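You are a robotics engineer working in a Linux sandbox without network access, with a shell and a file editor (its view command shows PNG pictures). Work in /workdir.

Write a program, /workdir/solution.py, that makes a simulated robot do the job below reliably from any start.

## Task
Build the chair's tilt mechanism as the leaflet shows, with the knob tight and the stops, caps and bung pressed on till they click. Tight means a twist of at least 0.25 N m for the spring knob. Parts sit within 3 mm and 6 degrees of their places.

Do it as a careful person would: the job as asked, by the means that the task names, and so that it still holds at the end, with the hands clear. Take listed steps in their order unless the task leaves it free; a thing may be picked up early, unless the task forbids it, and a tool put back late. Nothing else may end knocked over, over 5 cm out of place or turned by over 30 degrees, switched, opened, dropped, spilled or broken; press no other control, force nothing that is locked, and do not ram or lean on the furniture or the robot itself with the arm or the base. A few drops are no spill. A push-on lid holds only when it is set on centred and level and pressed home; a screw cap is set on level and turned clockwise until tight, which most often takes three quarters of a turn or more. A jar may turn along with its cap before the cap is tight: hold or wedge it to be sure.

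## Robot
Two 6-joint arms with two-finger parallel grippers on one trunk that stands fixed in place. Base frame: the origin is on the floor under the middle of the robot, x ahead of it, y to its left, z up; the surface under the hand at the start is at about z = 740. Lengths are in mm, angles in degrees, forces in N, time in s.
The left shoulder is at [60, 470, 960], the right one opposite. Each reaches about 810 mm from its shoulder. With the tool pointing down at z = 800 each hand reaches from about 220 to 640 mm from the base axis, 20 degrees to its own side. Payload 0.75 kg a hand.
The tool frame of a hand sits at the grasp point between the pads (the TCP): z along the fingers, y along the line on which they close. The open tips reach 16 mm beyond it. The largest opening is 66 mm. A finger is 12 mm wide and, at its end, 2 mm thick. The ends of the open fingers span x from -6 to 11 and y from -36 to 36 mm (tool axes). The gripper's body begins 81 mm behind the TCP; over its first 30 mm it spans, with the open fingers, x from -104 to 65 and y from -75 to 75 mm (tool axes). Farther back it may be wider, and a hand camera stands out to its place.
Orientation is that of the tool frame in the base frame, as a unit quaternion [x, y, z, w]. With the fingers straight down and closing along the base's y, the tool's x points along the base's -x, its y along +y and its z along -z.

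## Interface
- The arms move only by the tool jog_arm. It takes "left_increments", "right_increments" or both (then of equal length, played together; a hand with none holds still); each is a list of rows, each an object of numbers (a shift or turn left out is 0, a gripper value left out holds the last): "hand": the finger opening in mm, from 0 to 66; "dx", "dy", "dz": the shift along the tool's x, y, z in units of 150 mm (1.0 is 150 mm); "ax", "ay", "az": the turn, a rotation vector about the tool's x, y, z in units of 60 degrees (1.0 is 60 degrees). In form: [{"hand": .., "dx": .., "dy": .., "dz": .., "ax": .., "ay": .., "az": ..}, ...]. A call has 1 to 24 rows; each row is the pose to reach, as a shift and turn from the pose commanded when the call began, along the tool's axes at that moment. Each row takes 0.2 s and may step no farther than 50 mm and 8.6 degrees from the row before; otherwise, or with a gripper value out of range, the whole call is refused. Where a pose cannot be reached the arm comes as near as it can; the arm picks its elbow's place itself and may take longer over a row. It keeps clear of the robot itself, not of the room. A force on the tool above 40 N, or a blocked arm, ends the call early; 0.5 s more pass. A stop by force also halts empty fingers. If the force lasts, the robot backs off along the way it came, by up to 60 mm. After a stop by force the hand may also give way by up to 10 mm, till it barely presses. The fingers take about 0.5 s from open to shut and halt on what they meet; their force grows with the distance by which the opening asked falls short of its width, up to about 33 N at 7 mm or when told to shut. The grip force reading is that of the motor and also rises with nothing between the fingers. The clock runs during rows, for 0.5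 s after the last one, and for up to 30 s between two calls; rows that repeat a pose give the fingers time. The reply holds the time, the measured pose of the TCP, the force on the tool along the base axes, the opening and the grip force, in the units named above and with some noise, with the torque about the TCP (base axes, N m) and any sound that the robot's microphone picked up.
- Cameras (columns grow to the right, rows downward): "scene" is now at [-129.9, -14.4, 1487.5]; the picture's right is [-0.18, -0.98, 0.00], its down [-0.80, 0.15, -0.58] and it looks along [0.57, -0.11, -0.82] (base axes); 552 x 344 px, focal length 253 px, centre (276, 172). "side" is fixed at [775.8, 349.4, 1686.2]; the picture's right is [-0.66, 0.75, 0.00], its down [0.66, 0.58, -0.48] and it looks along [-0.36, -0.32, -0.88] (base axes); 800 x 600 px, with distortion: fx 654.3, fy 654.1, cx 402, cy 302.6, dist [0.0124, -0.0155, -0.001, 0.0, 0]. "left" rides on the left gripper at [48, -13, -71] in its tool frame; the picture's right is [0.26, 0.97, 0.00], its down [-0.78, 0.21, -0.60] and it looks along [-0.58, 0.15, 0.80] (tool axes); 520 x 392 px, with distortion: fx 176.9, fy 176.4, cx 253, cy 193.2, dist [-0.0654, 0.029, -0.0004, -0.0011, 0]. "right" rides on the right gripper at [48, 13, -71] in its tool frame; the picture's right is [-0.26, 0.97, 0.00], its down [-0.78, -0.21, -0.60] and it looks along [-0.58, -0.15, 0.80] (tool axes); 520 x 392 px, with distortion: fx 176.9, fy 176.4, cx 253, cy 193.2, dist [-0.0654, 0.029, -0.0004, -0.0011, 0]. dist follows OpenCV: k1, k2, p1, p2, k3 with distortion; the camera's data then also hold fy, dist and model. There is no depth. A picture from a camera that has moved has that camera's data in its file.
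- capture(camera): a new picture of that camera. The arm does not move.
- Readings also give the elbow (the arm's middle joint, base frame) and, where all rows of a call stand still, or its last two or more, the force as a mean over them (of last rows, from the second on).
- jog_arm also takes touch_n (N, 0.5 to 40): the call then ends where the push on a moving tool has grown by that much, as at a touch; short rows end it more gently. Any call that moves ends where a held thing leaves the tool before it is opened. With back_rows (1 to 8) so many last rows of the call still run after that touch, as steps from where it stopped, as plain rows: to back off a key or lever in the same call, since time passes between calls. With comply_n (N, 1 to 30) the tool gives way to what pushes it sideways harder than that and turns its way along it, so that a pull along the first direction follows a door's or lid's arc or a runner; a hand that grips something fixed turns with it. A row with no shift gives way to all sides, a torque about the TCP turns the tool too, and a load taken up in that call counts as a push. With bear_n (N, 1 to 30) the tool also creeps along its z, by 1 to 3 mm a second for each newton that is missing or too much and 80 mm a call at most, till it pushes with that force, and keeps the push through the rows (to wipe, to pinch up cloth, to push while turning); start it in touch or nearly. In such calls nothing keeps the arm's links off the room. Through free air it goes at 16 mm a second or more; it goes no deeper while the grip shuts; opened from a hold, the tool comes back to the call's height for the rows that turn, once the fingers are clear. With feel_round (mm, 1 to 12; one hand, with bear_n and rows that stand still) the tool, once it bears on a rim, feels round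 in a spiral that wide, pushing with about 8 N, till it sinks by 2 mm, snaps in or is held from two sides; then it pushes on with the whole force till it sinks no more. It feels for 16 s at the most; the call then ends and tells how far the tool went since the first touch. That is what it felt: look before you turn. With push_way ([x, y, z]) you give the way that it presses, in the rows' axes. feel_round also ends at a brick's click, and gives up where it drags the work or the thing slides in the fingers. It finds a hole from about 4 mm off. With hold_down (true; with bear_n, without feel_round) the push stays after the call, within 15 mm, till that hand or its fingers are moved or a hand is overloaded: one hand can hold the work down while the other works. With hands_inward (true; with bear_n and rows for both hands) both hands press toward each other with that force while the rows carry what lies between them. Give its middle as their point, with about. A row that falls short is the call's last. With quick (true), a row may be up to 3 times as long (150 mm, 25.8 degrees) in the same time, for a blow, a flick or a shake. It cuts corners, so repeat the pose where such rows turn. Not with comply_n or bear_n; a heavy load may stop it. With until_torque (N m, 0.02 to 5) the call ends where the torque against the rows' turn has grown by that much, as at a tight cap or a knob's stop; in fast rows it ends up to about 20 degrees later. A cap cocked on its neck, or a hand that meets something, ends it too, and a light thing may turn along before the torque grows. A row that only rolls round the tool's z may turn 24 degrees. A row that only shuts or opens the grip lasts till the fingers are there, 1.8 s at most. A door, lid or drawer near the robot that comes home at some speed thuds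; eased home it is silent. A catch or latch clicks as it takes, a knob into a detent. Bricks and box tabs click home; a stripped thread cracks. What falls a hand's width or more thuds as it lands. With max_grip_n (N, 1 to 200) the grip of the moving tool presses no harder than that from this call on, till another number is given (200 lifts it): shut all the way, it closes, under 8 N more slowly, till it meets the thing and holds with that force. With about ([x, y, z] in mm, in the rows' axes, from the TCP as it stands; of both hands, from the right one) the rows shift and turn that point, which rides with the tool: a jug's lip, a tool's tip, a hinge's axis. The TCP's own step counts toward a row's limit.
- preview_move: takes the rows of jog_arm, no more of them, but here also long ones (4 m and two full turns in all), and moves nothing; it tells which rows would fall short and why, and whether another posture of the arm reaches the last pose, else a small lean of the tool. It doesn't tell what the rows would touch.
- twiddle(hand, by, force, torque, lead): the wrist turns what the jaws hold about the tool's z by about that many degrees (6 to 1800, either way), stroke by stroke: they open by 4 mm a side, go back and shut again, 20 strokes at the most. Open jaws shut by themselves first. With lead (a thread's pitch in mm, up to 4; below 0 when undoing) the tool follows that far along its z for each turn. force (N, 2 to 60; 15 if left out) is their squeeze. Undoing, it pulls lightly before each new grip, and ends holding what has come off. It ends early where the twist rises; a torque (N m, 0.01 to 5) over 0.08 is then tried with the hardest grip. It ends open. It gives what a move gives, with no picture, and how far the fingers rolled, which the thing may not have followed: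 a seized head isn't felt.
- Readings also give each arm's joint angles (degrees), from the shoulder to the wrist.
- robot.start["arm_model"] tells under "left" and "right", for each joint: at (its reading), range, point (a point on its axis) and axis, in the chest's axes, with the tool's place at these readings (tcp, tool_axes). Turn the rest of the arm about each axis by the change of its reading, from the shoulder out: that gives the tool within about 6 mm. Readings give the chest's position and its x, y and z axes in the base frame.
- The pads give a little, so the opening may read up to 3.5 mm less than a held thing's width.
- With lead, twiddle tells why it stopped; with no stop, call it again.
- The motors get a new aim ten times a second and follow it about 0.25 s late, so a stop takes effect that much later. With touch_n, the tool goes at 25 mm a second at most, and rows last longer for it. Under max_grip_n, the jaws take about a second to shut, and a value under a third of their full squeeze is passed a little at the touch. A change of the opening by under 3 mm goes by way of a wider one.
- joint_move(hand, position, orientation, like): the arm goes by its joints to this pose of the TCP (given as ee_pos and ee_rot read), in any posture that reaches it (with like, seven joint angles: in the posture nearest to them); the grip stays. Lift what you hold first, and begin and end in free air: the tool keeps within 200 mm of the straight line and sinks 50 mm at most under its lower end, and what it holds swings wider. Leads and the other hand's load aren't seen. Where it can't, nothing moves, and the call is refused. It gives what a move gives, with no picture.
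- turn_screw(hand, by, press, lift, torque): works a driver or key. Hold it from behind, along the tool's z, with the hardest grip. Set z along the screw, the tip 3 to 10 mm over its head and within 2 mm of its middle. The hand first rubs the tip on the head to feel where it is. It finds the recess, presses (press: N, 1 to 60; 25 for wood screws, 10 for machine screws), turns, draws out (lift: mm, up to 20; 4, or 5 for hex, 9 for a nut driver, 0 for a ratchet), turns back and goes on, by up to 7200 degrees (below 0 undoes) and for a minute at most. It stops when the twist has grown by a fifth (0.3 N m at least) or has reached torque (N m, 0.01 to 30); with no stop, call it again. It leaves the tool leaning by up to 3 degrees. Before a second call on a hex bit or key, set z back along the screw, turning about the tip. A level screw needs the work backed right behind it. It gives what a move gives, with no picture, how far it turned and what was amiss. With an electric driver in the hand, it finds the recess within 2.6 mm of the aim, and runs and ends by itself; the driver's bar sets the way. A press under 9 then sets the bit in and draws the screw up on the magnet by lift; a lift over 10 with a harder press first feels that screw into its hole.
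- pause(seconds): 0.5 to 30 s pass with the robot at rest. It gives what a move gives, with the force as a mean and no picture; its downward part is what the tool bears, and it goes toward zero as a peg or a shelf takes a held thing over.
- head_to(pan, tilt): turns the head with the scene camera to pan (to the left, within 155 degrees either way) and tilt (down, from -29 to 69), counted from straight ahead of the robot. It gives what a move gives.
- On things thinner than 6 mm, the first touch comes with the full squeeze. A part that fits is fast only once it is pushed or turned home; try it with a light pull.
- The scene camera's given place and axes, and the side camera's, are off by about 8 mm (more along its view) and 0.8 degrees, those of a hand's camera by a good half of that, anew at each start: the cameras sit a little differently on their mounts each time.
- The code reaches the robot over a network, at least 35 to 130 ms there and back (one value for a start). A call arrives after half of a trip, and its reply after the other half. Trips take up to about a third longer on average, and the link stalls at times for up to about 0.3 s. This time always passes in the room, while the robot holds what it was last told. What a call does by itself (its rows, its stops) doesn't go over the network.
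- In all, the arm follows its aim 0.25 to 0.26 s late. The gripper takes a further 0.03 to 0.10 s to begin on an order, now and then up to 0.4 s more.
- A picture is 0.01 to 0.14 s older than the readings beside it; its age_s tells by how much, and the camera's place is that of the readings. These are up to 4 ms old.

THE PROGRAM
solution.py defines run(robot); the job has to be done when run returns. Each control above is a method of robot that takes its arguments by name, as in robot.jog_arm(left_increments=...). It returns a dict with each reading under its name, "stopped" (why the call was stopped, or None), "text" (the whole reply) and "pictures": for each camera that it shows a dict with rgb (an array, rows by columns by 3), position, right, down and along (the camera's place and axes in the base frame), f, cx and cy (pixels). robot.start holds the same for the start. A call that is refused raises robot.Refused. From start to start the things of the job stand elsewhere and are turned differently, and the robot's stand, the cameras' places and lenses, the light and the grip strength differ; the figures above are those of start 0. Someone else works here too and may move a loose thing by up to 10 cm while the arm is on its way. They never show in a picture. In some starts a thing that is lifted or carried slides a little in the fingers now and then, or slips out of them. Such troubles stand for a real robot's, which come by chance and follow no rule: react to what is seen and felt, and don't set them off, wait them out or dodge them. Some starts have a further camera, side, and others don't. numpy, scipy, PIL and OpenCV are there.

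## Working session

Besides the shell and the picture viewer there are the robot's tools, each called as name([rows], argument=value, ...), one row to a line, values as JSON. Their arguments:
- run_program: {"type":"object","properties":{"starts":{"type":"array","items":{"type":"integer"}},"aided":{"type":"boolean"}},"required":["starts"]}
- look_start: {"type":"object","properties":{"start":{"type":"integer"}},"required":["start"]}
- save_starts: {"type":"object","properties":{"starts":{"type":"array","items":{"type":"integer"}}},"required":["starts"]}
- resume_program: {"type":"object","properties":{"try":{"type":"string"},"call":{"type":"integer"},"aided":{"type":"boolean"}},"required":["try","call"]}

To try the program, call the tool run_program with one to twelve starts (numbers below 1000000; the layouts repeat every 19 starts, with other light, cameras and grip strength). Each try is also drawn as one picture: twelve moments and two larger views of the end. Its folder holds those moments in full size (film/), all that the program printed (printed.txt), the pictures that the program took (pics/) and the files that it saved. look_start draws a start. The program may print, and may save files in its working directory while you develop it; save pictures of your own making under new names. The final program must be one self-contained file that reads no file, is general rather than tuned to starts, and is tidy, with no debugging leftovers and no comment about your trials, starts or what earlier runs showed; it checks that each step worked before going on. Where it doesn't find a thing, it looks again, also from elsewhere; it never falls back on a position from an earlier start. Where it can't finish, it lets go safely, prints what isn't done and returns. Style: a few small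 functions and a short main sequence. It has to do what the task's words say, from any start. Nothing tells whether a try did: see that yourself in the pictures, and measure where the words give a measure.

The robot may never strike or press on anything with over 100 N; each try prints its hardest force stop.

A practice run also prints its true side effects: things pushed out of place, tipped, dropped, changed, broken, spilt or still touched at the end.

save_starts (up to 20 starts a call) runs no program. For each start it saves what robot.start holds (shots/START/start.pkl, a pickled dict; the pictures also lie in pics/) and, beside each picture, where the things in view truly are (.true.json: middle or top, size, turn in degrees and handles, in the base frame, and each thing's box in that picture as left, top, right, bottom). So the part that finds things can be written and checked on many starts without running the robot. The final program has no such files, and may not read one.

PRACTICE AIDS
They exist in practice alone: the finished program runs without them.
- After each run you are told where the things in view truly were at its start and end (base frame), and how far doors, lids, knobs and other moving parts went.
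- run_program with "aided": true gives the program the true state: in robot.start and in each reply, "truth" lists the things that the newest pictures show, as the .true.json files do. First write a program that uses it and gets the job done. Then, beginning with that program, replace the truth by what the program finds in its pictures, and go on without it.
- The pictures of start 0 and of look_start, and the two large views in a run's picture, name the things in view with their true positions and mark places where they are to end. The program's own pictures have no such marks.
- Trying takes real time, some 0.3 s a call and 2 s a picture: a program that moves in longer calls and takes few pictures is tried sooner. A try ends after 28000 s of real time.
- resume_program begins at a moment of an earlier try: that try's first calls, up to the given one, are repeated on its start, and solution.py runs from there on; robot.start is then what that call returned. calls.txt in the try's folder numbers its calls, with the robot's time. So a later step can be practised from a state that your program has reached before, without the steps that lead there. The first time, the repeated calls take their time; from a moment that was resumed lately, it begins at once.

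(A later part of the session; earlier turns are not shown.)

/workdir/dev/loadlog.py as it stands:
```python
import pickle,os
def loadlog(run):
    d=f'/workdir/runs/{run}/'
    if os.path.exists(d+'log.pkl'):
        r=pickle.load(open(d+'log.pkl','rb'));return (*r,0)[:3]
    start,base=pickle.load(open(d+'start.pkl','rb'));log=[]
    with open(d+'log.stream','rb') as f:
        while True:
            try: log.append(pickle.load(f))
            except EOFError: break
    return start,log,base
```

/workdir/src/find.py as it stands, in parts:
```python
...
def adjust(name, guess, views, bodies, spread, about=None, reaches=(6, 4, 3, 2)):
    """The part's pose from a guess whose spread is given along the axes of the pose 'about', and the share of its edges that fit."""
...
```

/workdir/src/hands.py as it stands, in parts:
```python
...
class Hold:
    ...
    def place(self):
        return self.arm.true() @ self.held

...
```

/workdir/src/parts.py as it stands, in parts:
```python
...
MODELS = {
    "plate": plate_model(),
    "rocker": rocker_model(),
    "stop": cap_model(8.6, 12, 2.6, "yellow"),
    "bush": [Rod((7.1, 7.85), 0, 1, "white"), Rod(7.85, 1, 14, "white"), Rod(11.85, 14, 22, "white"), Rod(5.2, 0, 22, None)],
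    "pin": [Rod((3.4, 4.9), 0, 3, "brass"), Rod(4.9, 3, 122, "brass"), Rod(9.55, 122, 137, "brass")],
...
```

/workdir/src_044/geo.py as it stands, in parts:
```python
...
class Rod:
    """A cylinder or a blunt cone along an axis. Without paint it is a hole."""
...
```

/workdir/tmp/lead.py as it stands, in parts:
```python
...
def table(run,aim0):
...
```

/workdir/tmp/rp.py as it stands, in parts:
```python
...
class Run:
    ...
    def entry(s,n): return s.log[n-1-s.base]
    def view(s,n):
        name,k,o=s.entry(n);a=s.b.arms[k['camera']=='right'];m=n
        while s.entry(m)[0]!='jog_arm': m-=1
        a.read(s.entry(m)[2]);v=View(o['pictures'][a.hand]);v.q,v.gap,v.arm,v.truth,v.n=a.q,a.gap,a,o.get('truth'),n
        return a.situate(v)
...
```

```bash
cd /workdir; for d in runs/044_start{58,61,62,71,72,74,75} runs/045_start{82,83,85,86,87,88,92}; do echo $d; awk '/^===== 13 fit_part/{f=1} f&&/^take knob/{g=1} g&&/first|second|true|grasp|held|inhand/{printf "%s | ", substr($0,4,48)} /rolled/{exit}' $d/out.txt | tr -s ' ' | cut -c1-420; echo; done
```

```text
runs/044_start58
first [0.2 0.3 0.1] [ 0.2 0.3 0.1 -0. 0.2 0 | second [ 0.5 -0.4 -0.5 0.1 0.2 0.1] [248 329] | true [ 2.3 -2.1 -0.8] tilt 0 3 | grasp [ 3.9 -0.1 2.4 -0. 0.6 -0.1] 46.6 | held [-0.5 0.1 -0.5 0. -0. 0. ] [45 82] [0. | inhand [-0.6 0.6 -1.4] 5 2 | held [-0.4 0. -0.6 -0. -0. -0. ] [46 73] [0. | inhand [-0.8 -0.2 -1.7] 3 1 | 

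runs/044_start61
first [-0.8 0.9 1.1] [ 0.7 -0.6 1.1 -0.1 0.1 | second [ 0.9 -1.1 -1.4 0.1 0.4 0. ] [225 321] | true [-3.9 -3.8 -2.7] tilt 0 3 | grasp [1.5 0. 1. 0. 0.2 0.3] 47.4 | held [-0.8 -0.3 -0.8 0. -0.1 0. ] [48 87] [0. | inhand [ 0.9 1. -1.5] 4 2 | held [-0.8 0.1 -0.8 -0. -0.1 -0. ] [42 91] [0. | inhand [ 0.7 1.1 -1.3] 4 0 | 

runs/044_start62
first [-0.5 -1.6 1.6] [-0.5 -0.1 1.6 0.2 0.1 | second [ 0.3 0.6 -0.4 0.4 0.3 -0. ] [251 324] | true [-1.2 -5.9 -1.3] tilt 0 1 | grasp [ 0.4 0.1 0.9 -0.2 0.2 -0. ] 46.5 | held [-0. 0.1 -0.1 -0. 0.1 -0. ] [40 71] [0. | inhand [-0.2 1.3 -0.3] 2 2 | held [ 0.2 0.1 -0.2 -0. 0.1 -0. ] [47 76] [0. | inhand [ 0.6 1.9 -0.5] 1 1 | 

runs/044_start71
first [-0.1 0.4 0.4] [ 1.4 0.4 0.4 -0.1 0.2 | second [ 0.6 -0.3 -0.9 -0.1 0.4 0.1] [245 333] | true [-7.9 -1.5 -2.7] tilt 0 2 | grasp [-0.5 -0. -1.1 -0.2 -0. 0.2] 46.8 | held [-0.1 0.1 -0.3 -0. 0. -0. ] [52 88] [0. | inhand [-0.7 0.5 -1. ] 4 2 | held [-0.3 0.1 -0.2 -0. -0. -0. ] [32 92] [0. | inhand [-0.5 0. -1.5] 2 1 | 

runs/044_start72
first [1. 0.1 0.9] [-0.5 0.1 0.9 0.1 0.2 0 | second [-0.2 0.1 -0.3 0.1 0.3 0.1] [261 343] | true [1.4 1. 0.8] tilt 0 2 | grasp [-0.7 0.9 0.6 0. -0.1 -0.2] 46.6 | held [-0.1 -0.4 0.4 -0. -0.2 0. ] [36 64] [0. | inhand [-1.4 -0.3 -0.4] 2 1 | held [ 1. 0. -0.5 -0.1 -0.2 0. ] [37 60] [0. | inhand [-0.7 0.6 0.2] 2 1 | 

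runs/044_start74
first [0.2 0.2 1. ] [ 0.2 0.2 1. 0.1 -0.2 0 | second [-1. -0.7 1.7 0.3 -0.1 0.1] [289 352] | true [-3.6 -7.9 0.1] tilt 0 1 | grasp [ 0.5 0.5 0.7 -0.1 -0.2 -0.1] 47.2 | true [-4.1 -5.8 -1.9] tilt 12 4 | first [-0.3 0.6 -0.1] [ 1.2 2.1 -0.1 -0.2 -0.6 | second [ 0.4 -0.4 -0.4 -0.4 -0.4 0.2] [239 331] | true [-4. -5.6 -2.3] tilt 12 5 | grasp [-0.3 0.5 -1. -0.1 -0.1 -0. ] 48.4 | held [ 0.3 -0.2 0.3 0. 0.1 0. ] [24 65] [0.

runs/044_start75
first [0.4 1.5 0.9] [ 0.4 -0. 0.9 -0.2 0.1 -0 | second [ 0.1 -0.9 -0.4 0.1 0.1 0. ] [233 336] | true [-8.2 -2.9 -0.4] tilt 0 2 | grasp [-1.3 -0.8 1.1 0.3 -0.1 0.1] 47.9 | held [ 0.1 -0.1 -0. -0. -0. 0. ] [39 69] [0. | inhand [ 0.1 1.2 -0.2] 2 1 | held [ 0.1 -0.1 -0.1 0. 0. -0. ] [37 69] [0. | inhand [-0.1 0.5 -0.4] 2 1 | 

runs/045_start82
first [-1.3 -0.5 0.3] [ 0.2 -0.5 0.3 -0.1 0.1 | second [ 0.6 0.1 -0.6 -0.1 0.6 -0.3] [136 207] | true [-3.1 1.8 2.1] tilt 0 2 | grasp [-0.6 -1. -0.4 0.2 0.1 0.3] 47.2 | UBLE the right arm was stopped: stopped in row 6 | true [-2.3 3.1 3.1] tilt 0 1 | first [-1.3 -1.4 0.4] [ 0.2 0.1 0.4 0.1 0.2 | second [ 0.8 -0.3 -0.5 -0.2 0.5 -0.2] [117 206] | true [-2.8 1.5 2.9] tilt 0 1 | grasp [-0.3 1.5 0.6 -0.3 -0.1 -0.2] 48.0 |

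runs/045_start83
first [-0.9 -0.2 0.7] [ 0.6 -0.2 0.7 0. -0. | second [-0.2 -0.5 0.9 -0.1 0. 0. ] [156 210] | true [-5.5 3.6 3.2] tilt 0 2 | grasp [-0. 1.2 0.6 -0.3 -0.2 0.1] 48.0 | held [ 0.7 0.1 0.2 -0. 0.2 0. ] [25 37] [0. | inhand [-0.4 0.8 2.3] 1 3 | held [ 0. 0.2 0.5 -0. 0.2 0. ] [30 44] [0. | inhand [-0.9 0.3 2. ] 2 0 | 

runs/045_start85
first [ 0.5 -0.8 0.3] [ 0.5 -0.8 0.3 0.1 -0. | second [ 0. 0.3 0.2 -0. 0.2 0.1] [155 202] | true [6.6 5.7 4.8] tilt 0 1 | grasp [ 1.3 -0.5 -0.4 -0.3 -0.1 -0.4] 46.9 | held [-0.3 0.3 0.2 -0.1 -0.1 0. ] [23 35] [0. | inhand [-0.8 -0.3 2.2] 1 2 | held [-0.5 0.3 0.3 -0.1 -0.1 -0. ] [17 33] [0. | inhand [-0.5 -0.1 2.3] 1 1 | 

runs/045_start86
first [-1.2 0.4 0.9] [ 0.3 0.4 0.9 0. 0.2 | second [ 0.8 -0.1 -0.9 0.1 0.7 -0.2] [113 207] | true [7.1 6.7 1.4] tilt 0 1 | grasp [-0.2 -0.6 0.2 0. -0.1 -0.3] 48.1 | held [-0.2 -0.1 -0.1 -0. -0. 0. ] [26 38] [0. | inhand [ 0.5 -0.2 1.5] 3 2 | held [ 0.6 -0.3 -0.3 0. 0.2 -0. ] [27 42] [0. | inhand [-0.4 1. 1.8] 2 1 | 

runs/045_start87
first [0.7 0.3 0.6] [-0.8 0.3 0.6 -0.2 -0.1 -0 | second [ 0.4 -0.3 -0.1 0.1 0.2 0. ] [131 198] | true [-3.7 -0.7 3.3] tilt 0 1 | grasp [-0. -0.9 1.3 0.1 0. -0.3] 47.6 | held [-0.7 -0.1 -1. 0. -0.1 -0. ] [32 41] [0. | inhand [-0.1 1.7 3.5] 1 1 | held [-1. -0.2 -0.8 0. -0.2 0. ] [27 41] [0. | inhand [0.2 1.3 3.5] 1 1 | 

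runs/045_start88
first [-0.6 -0.4 0.6] [-0.6 -0.4 0.6 -0.1 -0.2 | second [ 0.4 -0.2 0.3 -0.1 -0.3 0. ] [161 208] | true [-5. 0.2 2.1] tilt 0 1 | grasp [-0.2 0.3 -0.7 -0.1 -0.1 -0.1] 47.7 | held [ 1. 0.1 -0.1 -0. 0.2 -0. ] [31 44] [0. | inhand [0.4 0.4 3. ] 1 1 | held [ 1.4 0.2 -0.4 -0.1 0.3 -0. ] [35 44] [0. | inhand [0.1 1.3 3.5] 0 1 | 

runs/045_start92
first [0.7 0.7 0.6] [-0.8 0.7 0.6 0.8 -1.7 -0 | second [-0.3 0. -0. 0.3 0.6 -0.1] [242 279] | true [15.6 7.1 3.7] tilt 29 30 | grasp [-1.4 -0.7 -0.5 0.1 -0.2 -0.2] 47.9 | true [14.5 5.5 3.3] tilt 0 2 | first [-0.4 -0.2 0.5] [-0.4 -0.2 0.5 0.1 0.1 | second [ 0.2 0.2 -0. -0.3 0.1 -0.1] [158 211] | true [14.3 5.5 3.8] tilt 0 2 | grasp [1.4 0.2 0.7 0.1 0.1 0.1] 47.5 | held [ 0.5 -0. -0.4 0. 0.2 -0. ] [27 42] [0. | inhand
```

```bash
cd /workdir; cat src/find.py; diff <(grep -n '"knob"' src_044/parts.py) <(grep -n '"knob"' src/parts.py)
```

```text
from survey import *

TRAYS = {1: (321, 229), -1: (319, 211)}
TRAY_PEGS = {1: [(30, 50, 3), (30, -15, 3), (30, -79, 3)], -1: [(31, -3, 11), (116, -52, 5)]}
LEAFLET = [Block([(x, y, z) for x, z in ((20, 0), (220, 0), (165, 260)) for y in (-275, 215)], "veil")]
HOMES = {"rocker": 760, "lever": CRADLE, "pin": CRADLE, "bush": CRADLE, "pin cap": CRADLE, "lever cap": CRADLE,
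         "seat": 760, "washer": 762}


def mosaic(views, image_of, z):
    """The views' images, laid together on the level z."""
    total, weights = 0, 1e-3
    for view in views:
        image, weight = overhead(view, image_of(view), z)
        total, weights = total + image * weight, weights + weight
    return total / weights


def match(image, shape, rim):
    """How much higher the image is within the shape than just round it, wherever the shape is put."""
    shape = np.pad(shape, rim + 1)
    far = cv2.distanceTransform(1 - shape, cv2.DIST_L2, 5)
    ring = (far > 1) & (far <= rim + 1)
    return cv2.filter2D(image, -1, (shape / shape.sum() - ring / ring.sum()).astype(np.float32))


def footprint(solids, T):
    polygons = [apply(T @ s.place, s.corners)[:, 1::-1] / CELL for s in solids]
    n = int(np.abs(np.vstack(polygons)).max()) + 1
    shape = np.zeros((2 * n + 1,) * 2, np.uint8)
    for points in polygons:
        cv2.fillConvexPoly(shape, cv2.convexHull(np.round((points + n) * 8).astype(np.int32)), 1, shift=3)
    return shape


class Tray:
    def __init__(self, views, side):
        self.side, self.half = side, np.divide(TRAYS[side], 2)
        self.solids = [box(self.half[0] * np.array((-1, 1)), self.half[1] * np.array((-1, 1)), (0, TRAY - TABLE), "wood")]
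        wood, best = mosaic(views, lambda view: look_of(view, "wood").clip(0, 0.2), TRAY), (-np.inf,)
        for yaw in range(-25, 26):
            score = match(wood, footprint(self.solids, flat(0, 0, yaw)), 6) * (FLOOR[..., 1] * side > 0)
            best = max(best, (score.max(), *FLOOR.reshape(-1, 2)[score.argmax()], yaw))
        self.place = flat(*best[1:], TABLE)
        self.pegs = [([Rod(r, 12, 19, "wood", (x, y, 0))], self.place) for x, y, r in TRAY_PEGS[side]]

    def outside(self, points):
        """How far the points lie beyond the tray's rim."""
        return (np.abs((points[..., :2] - self.place[:2, 3]) @ self.place[:2, :2]) - self.half).max(-1)


class Table:
    """The table's near edge, the two trays, and the room that the leaflet takes behind them."""

    def __init__(self, views):
        self.trays = [Tray(views, side) for side in (1, -1)]
        self.middle = np.mean([tray.place[1, 3] for tray in self.trays])
        behind = max(tray.place[0, 3] + tray.half[0] for tray in self.trays)
        self.bodies = [(tray.solids, tray.place) for tray in self.trays] + [(LEAFLET, flat(behind, self.middle, 0, TABLE))]
        bare = np.all([tray.outside(FLOOR) > 0 for tray in self.trays], axis=0) & (np.abs(FLOOR[..., 1]) < 450)
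        self.edge = FLOOR[0, 0, 0]
        light = mosaic(views, lambda view: self.excess(view, "white", []), TABLE)
        rows = np.array([np.median(row[cells]) for row, cells in zip(light, bare)])[:bare.sum(1).clip(345).argmin() + 4]
        self.edge = FLOOR[np.argmax(np.cumsum(-0.15 - rows.clip(-0.3, 0))), 0, 0]

    def excess(self, view, paint, known):
        """How much more each pixel looks like the paint than is usual on the surface behind it."""
        if ("ground", self.edge) not in view.maps:
            top = [box((self.edge, 900), (-660, 660), (TABLE - 1, TABLE), "table")]
            ground = paints_in(view, view.seen(self.bodies + known + [(top, np.eye(4))]))
            grounds = ("table", "wood", "dark")
            view.maps["ground", self.edge] = ([enlarge(view, ground != p) < 0.5 for p in grounds],
                                              enlarge(view, np.isin(ground, grounds)) > 0.5)
        look, (surfaces, shown) = look_of(view, paint), view.maps["ground", self.edge]
        usual = np.full_like(look, -9)
        for pixels in surfaces:
            some = look[::4, ::4][pixels[::4, ::4]]
            np.maximum(usual, np.median(some) if len(some) else 0, out=usual, where=pixels)
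        return (look - usual) * shown

    def suits(self, tray, points):
        """Where a part may rest on this tray, or on the table if there is none."""
        if tray:
            return tray.outside(points) < 8
        return np.all([t.outside(points) > -8 for t in self.trays], axis=0) & (points[..., 0] > self.edge)


def resting(name, tilt, yaw):
    """The part's pose on the level zero with its middle over the origin; when it lies, it points along the yaw."""
    R = turn(Z, yaw) @ turn(Y, -tilt)
    return pose((*(R @ -middle(name))[:2], -(corners(name) @ R[2]).min()), R)


def homes(name, trays):
    """The ways in which the part may lie on its stand, each with its tray."""
    turns = [tray.place[:3, :3] @ (frame(tray.side * Y, Z) if HOMES[name] == CRADLE else np.eye(3)) for tray in trays]
    return [(pose((*(R @ -middle(name))[:2], HOMES[name]), R), tray) for R, tray in zip(turns, trays)]


def rests(name, trays):
    """The ways in which the part may lie about, each with the tray that it needs, if any."""
    step = 8 if np.ptp(corners(name), axis=0).max() > 100 else 30
    return [(pose((TRAY if tray else TABLE) * Z) @ resting(name, tilt, yaw), tray) for tilt in KINDS[name].tilts
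            for yaw in range(0, 180 if tilt == 90 else 360 if tilt % 180 or step < 30 else 1, step) for tray in (None, *trays)]


def all_rests(name, trays):
    """Also on its stand, and propped up on a rim or a peg."""
    propped = [(pose((TRAY if tray else TABLE) * Z) @ resting(name, 22, yaw), tray) for yaw in range(0, 360, 45) for tray in (None, *trays)]
    return rests(name, trays) + (homes(name, trays) if name in HOMES else []) + propped * (KINDS[name].width > 25 and not KINDS[name].spins)


def likely_spots(name, views, ways, table, taken, count):
    """The spots at which the pictures look most like the part."""
    best, maps = np.zeros(FLOOR.shape[:2]), {}
    for way in ways:
        z, score = 6 * round(apply(way[0], middle(name))[2] / 6), 0
        for paint in {s.paint for s in MODELS[name]} - {None}:
            if (paint, z) not in maps:
                maps[paint, z] = mosaic(views, lambda view: table.excess(view, paint, taken).clip(0), z)
            score = score + match(maps[paint, z], footprint([s for s in MODELS[name] if s.paint == paint], way[0]), 3)
        best = np.maximum(best, score * table.suits(way[1], FLOOR))
    spots = []
    while len(spots) < count and best.max() > 0.03:
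        spot = FLOOR.reshape(-1, 2)[best.argmax()]
        best[np.linalg.norm(FLOOR - spot, axis=2) < 22] = 0
        if all(clearance(np.c_[np.tile(spot, (7, 1)), np.linspace(748, 784, 7)], body) > 2 for body in taken):
            spots.append(spot)
    return spots


def best_views(views, point, count):
    """The views that have the point nearest and in the clear."""
    weights = [how_well_seen(view, point[None, None])[1].item() for view in views]
    return [views[k] for k in np.argsort(weights)[::-1][:count] if weights[k] > 0.15 * max(weights)]


def likeness(name, place, views, bodies, moves=np.eye(4)[None], width=1.5):
    """How much the pictures look like the part at this place, after each of these moves in the room."""
    return np.mean([scan(v, (MODELS[name], inv(v.place) @ place), v.seen(bodies), inv(v.place) @ moves @ place, width, 2.5)
                    for v in views], axis=0)


def shifts(reach, step=1.5):
    return np.array([pose((x, y, 0)) for x, y in grid(*[np.arange(-reach, reach + 0.1, step)] * 2)])


def adjust(name, guess, views, bodies, spread, about=None, reaches=(6, 4, 3, 2)):
    """The part's pose from a guess whose spread is given along the axes of the pose 'about', and the share of its edges that fit."""
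    about = pose(apply(guess, middle(name))) if about is None else about

    def where(x):
        return about @ to_pose(x) @ inv(about) @ guess

    scenes = [(v, MODELS[name], lambda x, v=v: inv(v.place) @ where(x), lambda x, o=v.seen(bodies): o) for v in views]
    x, _, counts = fit(scenes, spread, reaches, None, 1.5)
    good, count = np.sum(counts, axis=0)
    adjust.last = x, np.sum(counts, axis=0) #dbg
    return where(x), good / (count + 4)


def creases_seen(name, place, views, bodies):
    """Above zero if the pictures show the edges between the part's own faces, below if they do not."""
    total, count, steps = 0, 1, np.linspace(-2, 2, 9)[:, None]
    for view in views:
        T = inv(view.place) @ place
        P, normal, behind, ahead = outline(view, (MODELS[name], T), view.seen(bodies), 2, True)
        inner, count = behind == ahead, count + len(P)
        if inner.any():
            across, along = (np.ptp(sample(look_of(view, "dark"), view.pixels(apply(T, P[inner]))[:, None] + steps * way[inner, None]), axis=1)
                             for way in (normal, normal[:, ::-1] * (1, -1)))
            total += np.sum(np.tanh((across - along) / 0.06) - 0.45)
    return total / count


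def judge(name, guess, views, bodies, spread, reaches=(5, 4, 3, 2, 2)):
    """Fits the part from a guess. Returns how well it then suits the pictures, from about 0 to 1, and its pose."""
    place, share = adjust(name, guess, views, bodies, spread, reaches=reaches)
    return (likeness(name, place, views, bodies)[0] + share + creases_seen(name, place, views, bodies)) / 2, place


def identify(name, spot, views, ways, table, bodies, reach):
    """How well the part suits the pictures near the spot, and how it lies there."""
    ways = [pose((*spot, 0)) @ way[0] for way in ways if table.suits(way[1], spot)]
    views = best_views(views, apply(ways[0], middle(name)), 3) if ways else []
    if not views:
        return 0, None
    moves = shifts(reach, max(1.5, reach / 18))
    guesses = []
    for T in ways:
        scores = likeness(name, T, views, bodies, moves, 2 + reach // 30)
        guesses.append((scores.max(), round(T[2, 2], 2), moves[scores.argmax()] @ T))
    guesses.sort(key=lambda guess: -guess[0])
    found = []
    for k, (_, tilt, T) in enumerate(guesses):
        if sum(tilt == guess[1] for guess in guesses[:k]) < 2:
            sway = 10 if 0.8 < abs(tilt) < 0.99 else 2.5
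            score, T = judge(name, T, views, bodies, (4, 4, 4, sway, sway, 8))
            found.append((score + 0.025 * (tilt == 1), T))
    return max(found, key=lambda f: f[0])


def detect(name, views, ways, table, taken, count):
    """The likeliest poses of the part in the pictures, best first."""
    spots = likely_spots(name, views, ways, table, taken, count)
    found = [identify(name, spot, views, ways, table, table.bodies + taken, 7.5) for spot in spots]
    say('detect', name, *['%.2f(%d %d)' % (s, *T[:2, 3]) for s, T in found if s])
    return [T for score, T in sorted(found, key=lambda f: -f[0]) if score > 0.4]


def bore_seen(name, place, views):
    """Above zero if the pictures show the part's blind hole at the end where it should be and not at the other."""
    size, total = corners(name).max(0), 0
    disc = np.array([(x, y, 0) for x, y in grid(*[np.linspace(-0.7, 0.7, 15) * size[0]] * 2) if np.hypot(x, y) < 0.7 * size[0]])
    for view in views:
        T = inv(view.place) @ place
        for sign, points in ((1, disc), (-1, disc + size[2] * Z)):
            dark = sample(look_of(view, "dark"), view.pixels(apply(T, points))[None])[0]
            inner = np.linalg.norm(disc, axis=1) < 0.45 * size[0]
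            facing = sign * unit(apply(T, points.mean(0))) @ T[:3, 2]
            total += sign * max(facing - 0.22, 0) * (dark[inner].max() - np.percentile(dark, 30) - 0.45)
    return total
2,3c2,3
< 130:    "knob": Kind((0, 0, 23), 47, 9, 14, 4, (0,), (0, 90), bore=5.5),
< 150:    ("knob", pose(STUD + 78.5 * Z)),
---
> 136:    "knob": Kind((0, 0, 23), 47, 9, 14, 4, (0,), (0, 90), bore=True),
> 156:    ("knob", pose(STUD + 78.5 * Z)),
```

```bash
cd /workdir; cat src/edge.py; diff src_044/edge.py src/edge.py | head -60
```

```text
from geo import *

HUES = {"yellow": (0.16, -1.0), "red": (1.1, -0.08), "blue": (-0.35, 0.5), "orange": (0.83, -0.66),
        "green": (-0.65, -0.34), "brass": (0.2, -0.75), "wood": (0.17, -0.27), "white": (0.015, -0.02), "steel": (-0.012, 0.04)}


def colour_cast(views):
    """The colour that grey things have in a camera's pictures."""
    colours = np.vstack([view.rgb[::4, ::4].reshape(-1, 3) for view in views]) + 4.0
    grey = colours[(np.ptp(np.log(colours), axis=1) < 0.3) & (colours.mean(1) > 70)]
    return np.median(grey / grey[:, 1:2], axis=0) if len(grey) > 200 else np.ones(3)


@lru_cache(maxsize=32)
def look_of(view, paint):
    """A map that is high where the picture has this paint."""
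    smooth = cv2.split(cv2.GaussianBlur(view.rgb.astype(np.float32), (0, 0), 0.6))
    r, g, b = (np.log(colour / float(white) + 8) for colour, white in zip(smooth, view.white))
    if paint in ("dark", "finger"):
        return -np.maximum(g, r)
    if paint in ("steel", "white", "wood"):
        unlike = cv2.magnitude(r - g - HUES[paint][0], b - g - HUES[paint][1])
        return np.maximum(0.3 - unlike, -0.1) if paint == "wood" else 0.5 * b - 1.5 * unlike
    c, s = unit(HUES[paint]).tolist()
    return np.clip((r - g) * c + (b - g) * s - np.abs((r - g) * s - (b - g) * c), 0, 1.5)


def sample(image, pixels):
    p = np.ascontiguousarray(pixels, np.float32)
    return cv2.remap(image, p, None, cv2.INTER_LINEAR, borderMode=cv2.BORDER_REPLICATE).astype(np.float32, copy=False)


def outline(view, body, others=(), step=2.5, creases=False):
    """The body's visible edges between unlike paints, and its creases if asked or if it is bare steel: points, normals, paints."""
    solids, T = body
    rows, creases = [], creases or all(s.paint in ("steel", None) for s in solids)
    for s in solids:
        e = s.edges(inv(T @ s.place)[:3, 3], step)
        rows.append(np.c_[apply(s.place, e[:, :3]), e[:, 3:] @ s.place[:3, :3].T])
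    rows = np.vstack(rows)
    P = apply(T, rows[:, :3])
    uv = view.pixels(P)
    keep = (P[:, 2] > 15) & view.inside(uv, 4)
    rows, P, uv = rows[keep], P[keep], uv[keep]
    along = unit(view.pixels(P + 0.05 * rows[:, 3:] @ T[:3, :3].T) - uv)
    normal = np.c_[along[:, 1], -along[:, 0]]
    offsets = np.array([-2.0, -0.15, 0.15, 2.0])[:, None, None]
    depth, paint, face = (a.reshape(4, -1) for a in
                          cast([body, *others], view.rays(uv + offsets * normal).reshape(-1, 3)))
    far = np.linalg.norm(P, axis=1)
    keep = (depth[1:3].max(0) > far - 1.0) & (np.abs(depth[1:3].min(0) - far) < 4)
    keep &= (paint[1] != paint[2]) | (creases & (face[1] != face[2]))
    keep &= (paint[0] == paint[1]) & (paint[2] == paint[3]) & ~np.any(paint == "veil", axis=0)
    flip = depth[0] > depth[3]
    normal[flip], paint[:, flip] = -normal[flip], paint[::-1, flip]
    return rows[keep, :3], normal[keep], paint[1, keep], paint[2, keep]


def contrast(view, pixels, behind, ahead):
    """For rows of pixels across edges: how much more each looks like the paint behind than the one ahead."""
    out = np.zeros(pixels.shape[:2], np.float32)
    for paints, sign in ((behind, 1), (ahead, -1)):
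        for paint in set(paints) - {""}:
            out[paints == paint] += sign * sample(look_of(view, paint), pixels[paints == paint])
    return out


def grey_on_grey(behind, ahead):
    """The edges at which either side may be the lighter one."""
    return (behind == ahead) | (np.isin(behind, ("steel", "white")) & np.isin(ahead, ("steel", "white", "")))


def find_edges(view, uv, normal, behind, ahead, reach):
    """How far along its normal each edge lies in the picture, and how clear it is."""
    s = np.arange(-reach - 2, reach + 2.1, 0.5)
    pixels = uv[:, None] + s[:, None] * normal[:, None]
    level = contrast(view, pixels, behind, ahead)
    fall = level[:, 2:-6] - level[:, 6:-2]
    faint = grey_on_grey(behind, ahead)
    if faint.any():
        level = sample(look_of(view, "dark"), pixels[faint])
        fall[faint] = np.maximum(fall[faint], np.abs(level[:, 2:-6] - level[:, 6:-2]) * (fall[faint] > -0.3))
    best = (np.sqrt(np.maximum(fall, 0)) * np.exp(-0.5 * (s[4:-4] / (1.2 * reach)) ** 2)).argmax(1)
    rows = np.arange(len(uv))
    shift = s[4:-4][best]
    for _ in range(2):
        colours = sample(view.rgb, uv[:, None] + (shift[:, None] + np.arange(-4, 5) * 0.4)[..., None] * normal[:, None])
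        jump = colours[:, 0] - colours[:, -1]
        share = np.einsum("nsc,nc->ns", colours - colours[:, -1:], jump) / ((jump ** 2).sum(1)[:, None] + 1e-6)
        shift = shift + np.clip((np.clip(share, -0.2, 1.2).sum(1) - 4.5) * 0.4, -0.6, 0.6)
    clear = np.clip((fall[rows, best] - 0.06) / 0.2, 0, 1) * np.clip(np.linalg.norm(jump, axis=1) / 25, 0, 1)
    return shift, clear


def fit(scenes, spread, reaches=(8, 5, 3, 2), start=None, step=2.5):
    """Moves models onto their edges in pictures.

    A scene is (view, solids, pose in the camera as a function of the unknowns, other bodies
    as such a function). The unknowns are expected at zero within their spread, and each
    outline may look a little too wide or narrow. Returns the unknowns, their covariance, and
    for each scene the count of edge points that fit and of all.
    """
    n = len(spread)
    spread = np.r_[spread, np.full(len(scenes), 0.4)]
    x = np.r_[np.zeros(n) if start is None else start, np.zeros(len(scenes))]
    for reach in reaches:
        found = []
        for view, solids, where, others in scenes:
            P, normal, behind, ahead = outline(view, (solids, where(x[:n])), others(x[:n]), step)
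            uv = view.pixels(apply(where(x[:n]), P))
            shift, clear = find_edges(view, uv, normal, behind, ahead, reach) if len(P) else (uv[:, 0], uv[:, 0])
            found.append((view, where, P, normal, uv + shift[:, None] * normal, clear))

        def misses(x):
            return np.concatenate([((view.pixels(apply(where(x[:n]), P)) - goal) * normal).sum(1) + wider
                                   for (view, where, P, normal, goal, _), wider in zip(found, x[n:])])

        clear = np.concatenate([f[-1] for f in found])
        r = misses(x)
        J = np.column_stack([(misses(x + d) - r) / 0.01 for d in 0.01 * np.eye(len(x))])
        for scale in np.geomspace(reach, max(0.45, reach / 6), 6):
            w = clear / (1 + (r / scale) ** 2) ** 2 / max(1.0, scale) ** 2
            information = J.T @ (w[:, None] * J) + np.diag(spread ** -2)
            x = x - np.linalg.solve(information, J.T @ (w * r) + x / spread ** 2)
            r = misses(x)
    good = np.split((np.abs(r) < 1) & (clear > 0.2), np.cumsum([len(f[2]) for f in found])[:-1])
    return x[:n], np.linalg.inv(information)[:n, :n], [(int(g.sum()), len(g)) for g in good]


def scan(view, body, others, moves, width=2.0, step=3.0):
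    """How well the body's outline suits the picture after each of these moves (poses in the camera)."""
    P, normal, behind, ahead = outline(view, body, others, step)
    if len(P) < 8:
        return np.zeros(len(moves))
    moved = np.c_[P, np.ones(len(P))].astype(np.float32) @ moves[:, :3].transpose(1, 2, 0).astype(np.float32)
    uv, normal = view.pixels(moved.transpose(1, 2, 0)), normal.astype(np.float32)
    fall = sum(s * contrast(view, uv - s * width * normal[:, None], behind, ahead) for s in (1, -1))
    faint = grey_on_grey(behind, ahead)
    if faint.any():
        across, along = (np.abs(sum(s * sample(look_of(view, "dark"), uv[faint] + s * width * way[faint, None]) for s in (1, -1)))
                         for way in (normal, normal[:, ::-1] * (1, -1)))
        fall[faint] = np.where(fall[faint] > -0.3, np.maximum(fall[faint], 2.4 * (across - along)), fall[faint])
    return np.tanh(fall / 0.6).mean(0)


def grid(*axes):
    return np.stack(np.meshgrid(*axes, indexing="ij"), -1).reshape(-1, len(axes))
33,34c33,34
< def outline(view, body, others=(), step=2.5):
<     """The body's visible edges between unlike paints, and the creases of bare steel: points, outward normals, paints."""
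---
> def outline(view, body, others=(), step=2.5, creases=False):
>     """The body's visible edges between unlike paints, and its creases if asked or if it is bare steel: points, normals, paints."""
36c36
<     rows, creases = [], all(s.paint in ("steel", None) for s in solids)
---
>     rows, creases = [], creases or all(s.paint in ("steel", None) for s in solids)
```

```bash
cd /workdir; grep -n '"knob"' src_042/parts.py src_044/parts.py | cut -c1-200; cat > tmp/t1.py <<'E'
from rp import *
r=Run('045_start87',806)
for n,h,m,g,items in r.notes:
    if items[0][0]=='knob':
        print(n,len(items),[ (t['name'],t['centre'],t.get('size')) for t in r.entry(n+0)[2].get('truth',[]) if 'knob' in t['name']] if r.entry(n)[0]=='capture' else r.entry(n)[0])
E
cd tmp; OMP_NUM_THREADS=1 python t1.py; cat ../show.py | head -40
```

```text
src_042/parts.py:51:    "knob": [Rod(20, 0, 14, "dark"), Rod(23.6, 14, 31, "dark"), Rod((23.6, 21.6), 31, 33, "dark")],
src_042/parts.py:128:    "knob": Kind((0, 0, 24), 47, 9, 14, 4, (0,), (0, 89, 180)),
src_042/parts.py:148:    ("knob", pose(STUD + 78.5 * Z)),
src_044/parts.py:52:    "knob": [Rod(23.7, 0, 27, "dark"), Rod((22.3, 19.7), 27, 32, "dark")],
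src_044/parts.py:130:    "knob": Kind((0, 0, 23), 47, 9, 14, 4, (0,), (0, 90), bore=5.5),
src_044/parts.py:150:    ("knob", pose(STUD + 78.5 * Z)),
779 1 jog_arm
782 1 jog_arm
784 1 jog_arm
793 15 jog_arm
797 15 jog_arm
811 15 jog_arm
826 15 jog_arm
840 15 jog_arm
973 15 jog_arm
1102 15 jog_arm
1230 15 jog_arm
import sys;sys.path.insert(0,'/workdir/src');sys.path.append('/workdir/dev')
from dbg import *
from sheet import sheet
from loadlog import loadlog
run=sys.argv[1];st,log,*base=loadlog(run);log=[('',)]*(base[0] if base else 0)+log;notes=pickle.load(open(f'/workdir/runs/{run}/notes.pkl','rb'))
N={}
for n in notes: N[n[0]]=n
idx=[i for i,l in enumerate(log) if l[0]=='capture']
if len(sys.argv)<3 or '-' in sys.argv[2]:
    a,b=map(int,sys.argv[2].split('-')) if len(sys.argv)>2 else (0,9999)
    print(' '.join('%d%s'%(i+1,log[i][1]['camera'][0]+('*' if i in N else '')) for i in idx if a<=i+1<=b));sys.exit()
sel=[int(a)-1 for a in sys.argv[2].split(',')];z=float(sys.argv[3]) if len(sys.argv)>3 else 2
crop=[int(int(a)*z) for a in (sys.argv[4] if len(sys.argv)>4 else '0,260,60,460').split(',')]
ims=[]
for i in sel:
    v=View(list(log[i][2]['pictures'].values())[0]);im=cv2.resize((255*(v.rgb/255)**.7).astype(np.uint8),None,fx=z,fy=z,interpolation=cv2.INTER_CUBIC)
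    if i in N:
        _,h,mount,gap,B=N[i];B=[(MODELS[n] if isinstance(n,str) else n,T) for n,T in B];F=[(FINGERS[s],inv(mount)@pose(Y*s*gap/2)) for s in(-1,1)]
        for k,b in enumerate(B):
            P=outline(v,b,F+B[:k]+B[k+1:],2)[0]
            for p in v.pixels(apply(b[1],P)): cv2.circle(im,tuple(np.round(((p+.5)*z-.5)*16).astype(int)),11,[(0,255,0),(255,0,255),(0,255,255)][min(k,2)],-1,cv2.LINE_AA,4)
    ims.append(im[crop[0]:crop[1],crop[2]:crop[3]])
sheet(ims,max(1,min(len(ims),1700//ims[0].shape[1])),labels=[s+1 for s in sel])
```

```bash
cd /workdir; python show.py 045_start87 780,783,785,794 2.4 60,330,100,420; python - <<'E'
import sys;sys.path.append('/workdir/dev')
from loadlog import loadlog
st,log,base=loadlog('045_start87')
for n in (780,785,794):
    print([t for t in log[n-1][2]['truth'] if 'knob' in t['name']])
E
```

```text
[{'name': 'spring knob', 'centre': [574.0, -238.0, 756.0], 'size': [47.0, 47.0, 33.0], 'yaw': 67.0, 'tilt': 0, 'foot_top_z': [740.0, 773.0]}]
[{'name': 'spring knob', 'centre': [574.0, -238.0, 756.0], 'size': [47.0, 47.0, 33.0], 'yaw': 67.0, 'tilt': 0, 'foot_top_z': [740.0, 773.0]}]
[{'name': 'spring knob', 'centre': [452.0, -112.0, 863.0], 'size': [47.0, 47.0, 33.0], 'yaw': -3.0, 'tilt': 1, 'foot_top_z': [846.0, 880.0]}]
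```

View /workdir/tmp/a.png

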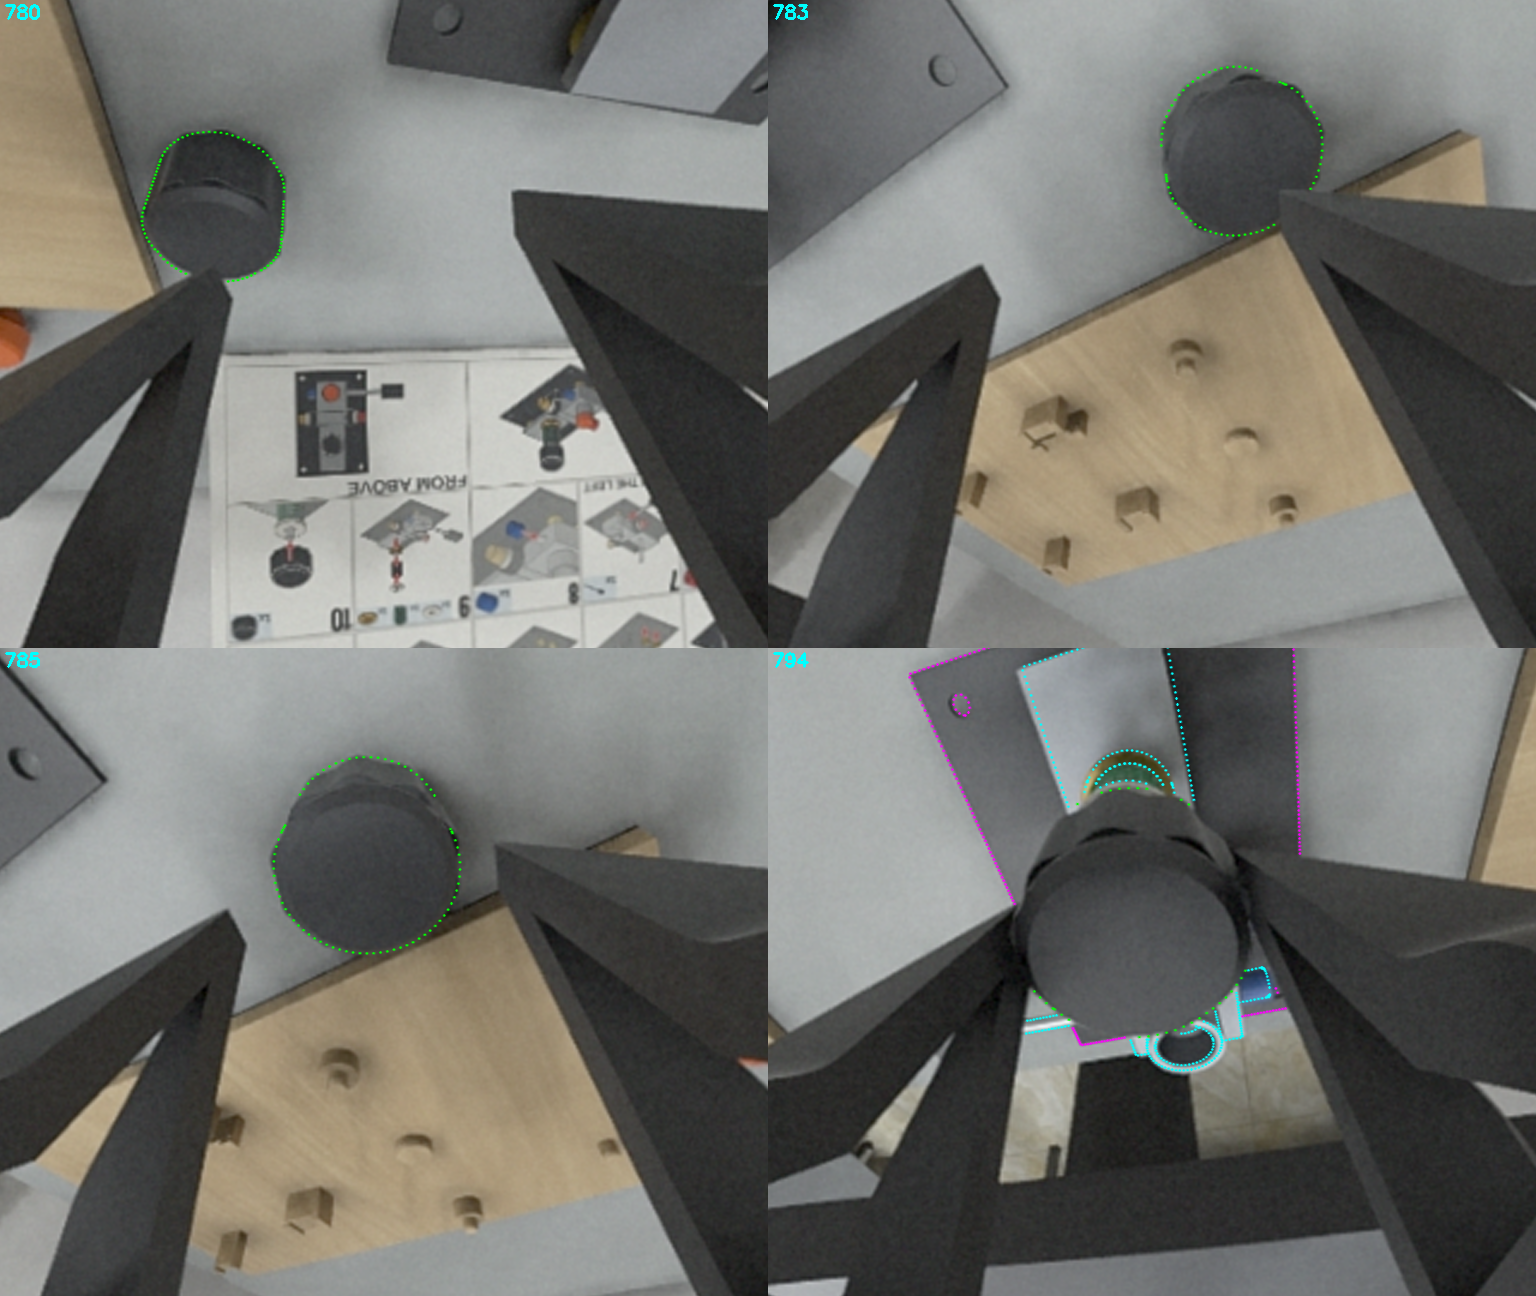

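```bash
cd /workdir/tmp; cat > t1.py <<'E'
from rp import *
import parts
cands={'now':MODELS['knob'],
 'a':[Rod(24.2, 0, 27, "dark"), Rod((22.6, 20), 27, 33, "dark")],
 'b':[Rod(24.3, 0, 27, "dark"), Rod((22.8, 20.2), 27, 32, "dark")],
 'c':[Rod(24.5, 0, 27, "dark"), Rod((22.5, 20), 27, 33, "dark")],
 'd':[Rod(24.0, 0, 28, "dark"), Rod((23, 20.5), 28, 33, "dark")]}
out={k:[] for k in cands}
for run in '044_start58 044_start62 044_start72 044_start75 045_start82 045_start83 045_start85 045_start86 045_start87 045_start88 045_start92'.split():
    r=Run(run,700)
    N=[x for x in r.notes if x[4][0][0]=='knob']
    k=next(i for i,x in enumerate(N) if len(x[4])>1)
    vs=[r.view(x[0]+1) for x in N[k-2:k]]
    G=vs[1].place@N[k-1][4][0][1]
    t=[t for t in vs[1].truth if 'knob' in t['name']][0]
    # the level of the ground seen by the same views: plate edges unknown, so use truth
    for name,m in cands.items():
        MODELS['knob']=m
        T,share=adjust('knob',G,vs,r.b.table.bodies,(4,4,3,1,1,4))
        out[name].append((T[2,3]-t['foot_top_z'][0],share))
for k,v in out.items(): v=np.array(v);print(k,v[:,0],v[:,0].mean().round(2),(v[:,1].mean()*100).round())
E
OMP_NUM_THREADS=1 python t1.py
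```

```text
now [2.6 1.4 3.6 2.6 2.6 3.4 4.9 1.6 3.4 2.1 3.8] 2.9 72.0
a [ 1.2  0.   2.2  1.1  1.   1.9  3.6 -0.1  2.1  0.4  2.5] 1.44 75.0
b [ 0.9 -0.   2.   0.8  0.8  1.7  3.3 -0.5  1.8  0.2  2.2] 1.21 74.0
c [ 0.1 -0.5  1.5  0.   0.2  1.2  2.8 -1.1  1.3 -0.3  1.8] 0.62 74.0
d [ 0.6 -0.5  1.8  0.7  0.9  1.4  3.2 -0.4  1.7  0.1  2.1] 1.06 74.0
```

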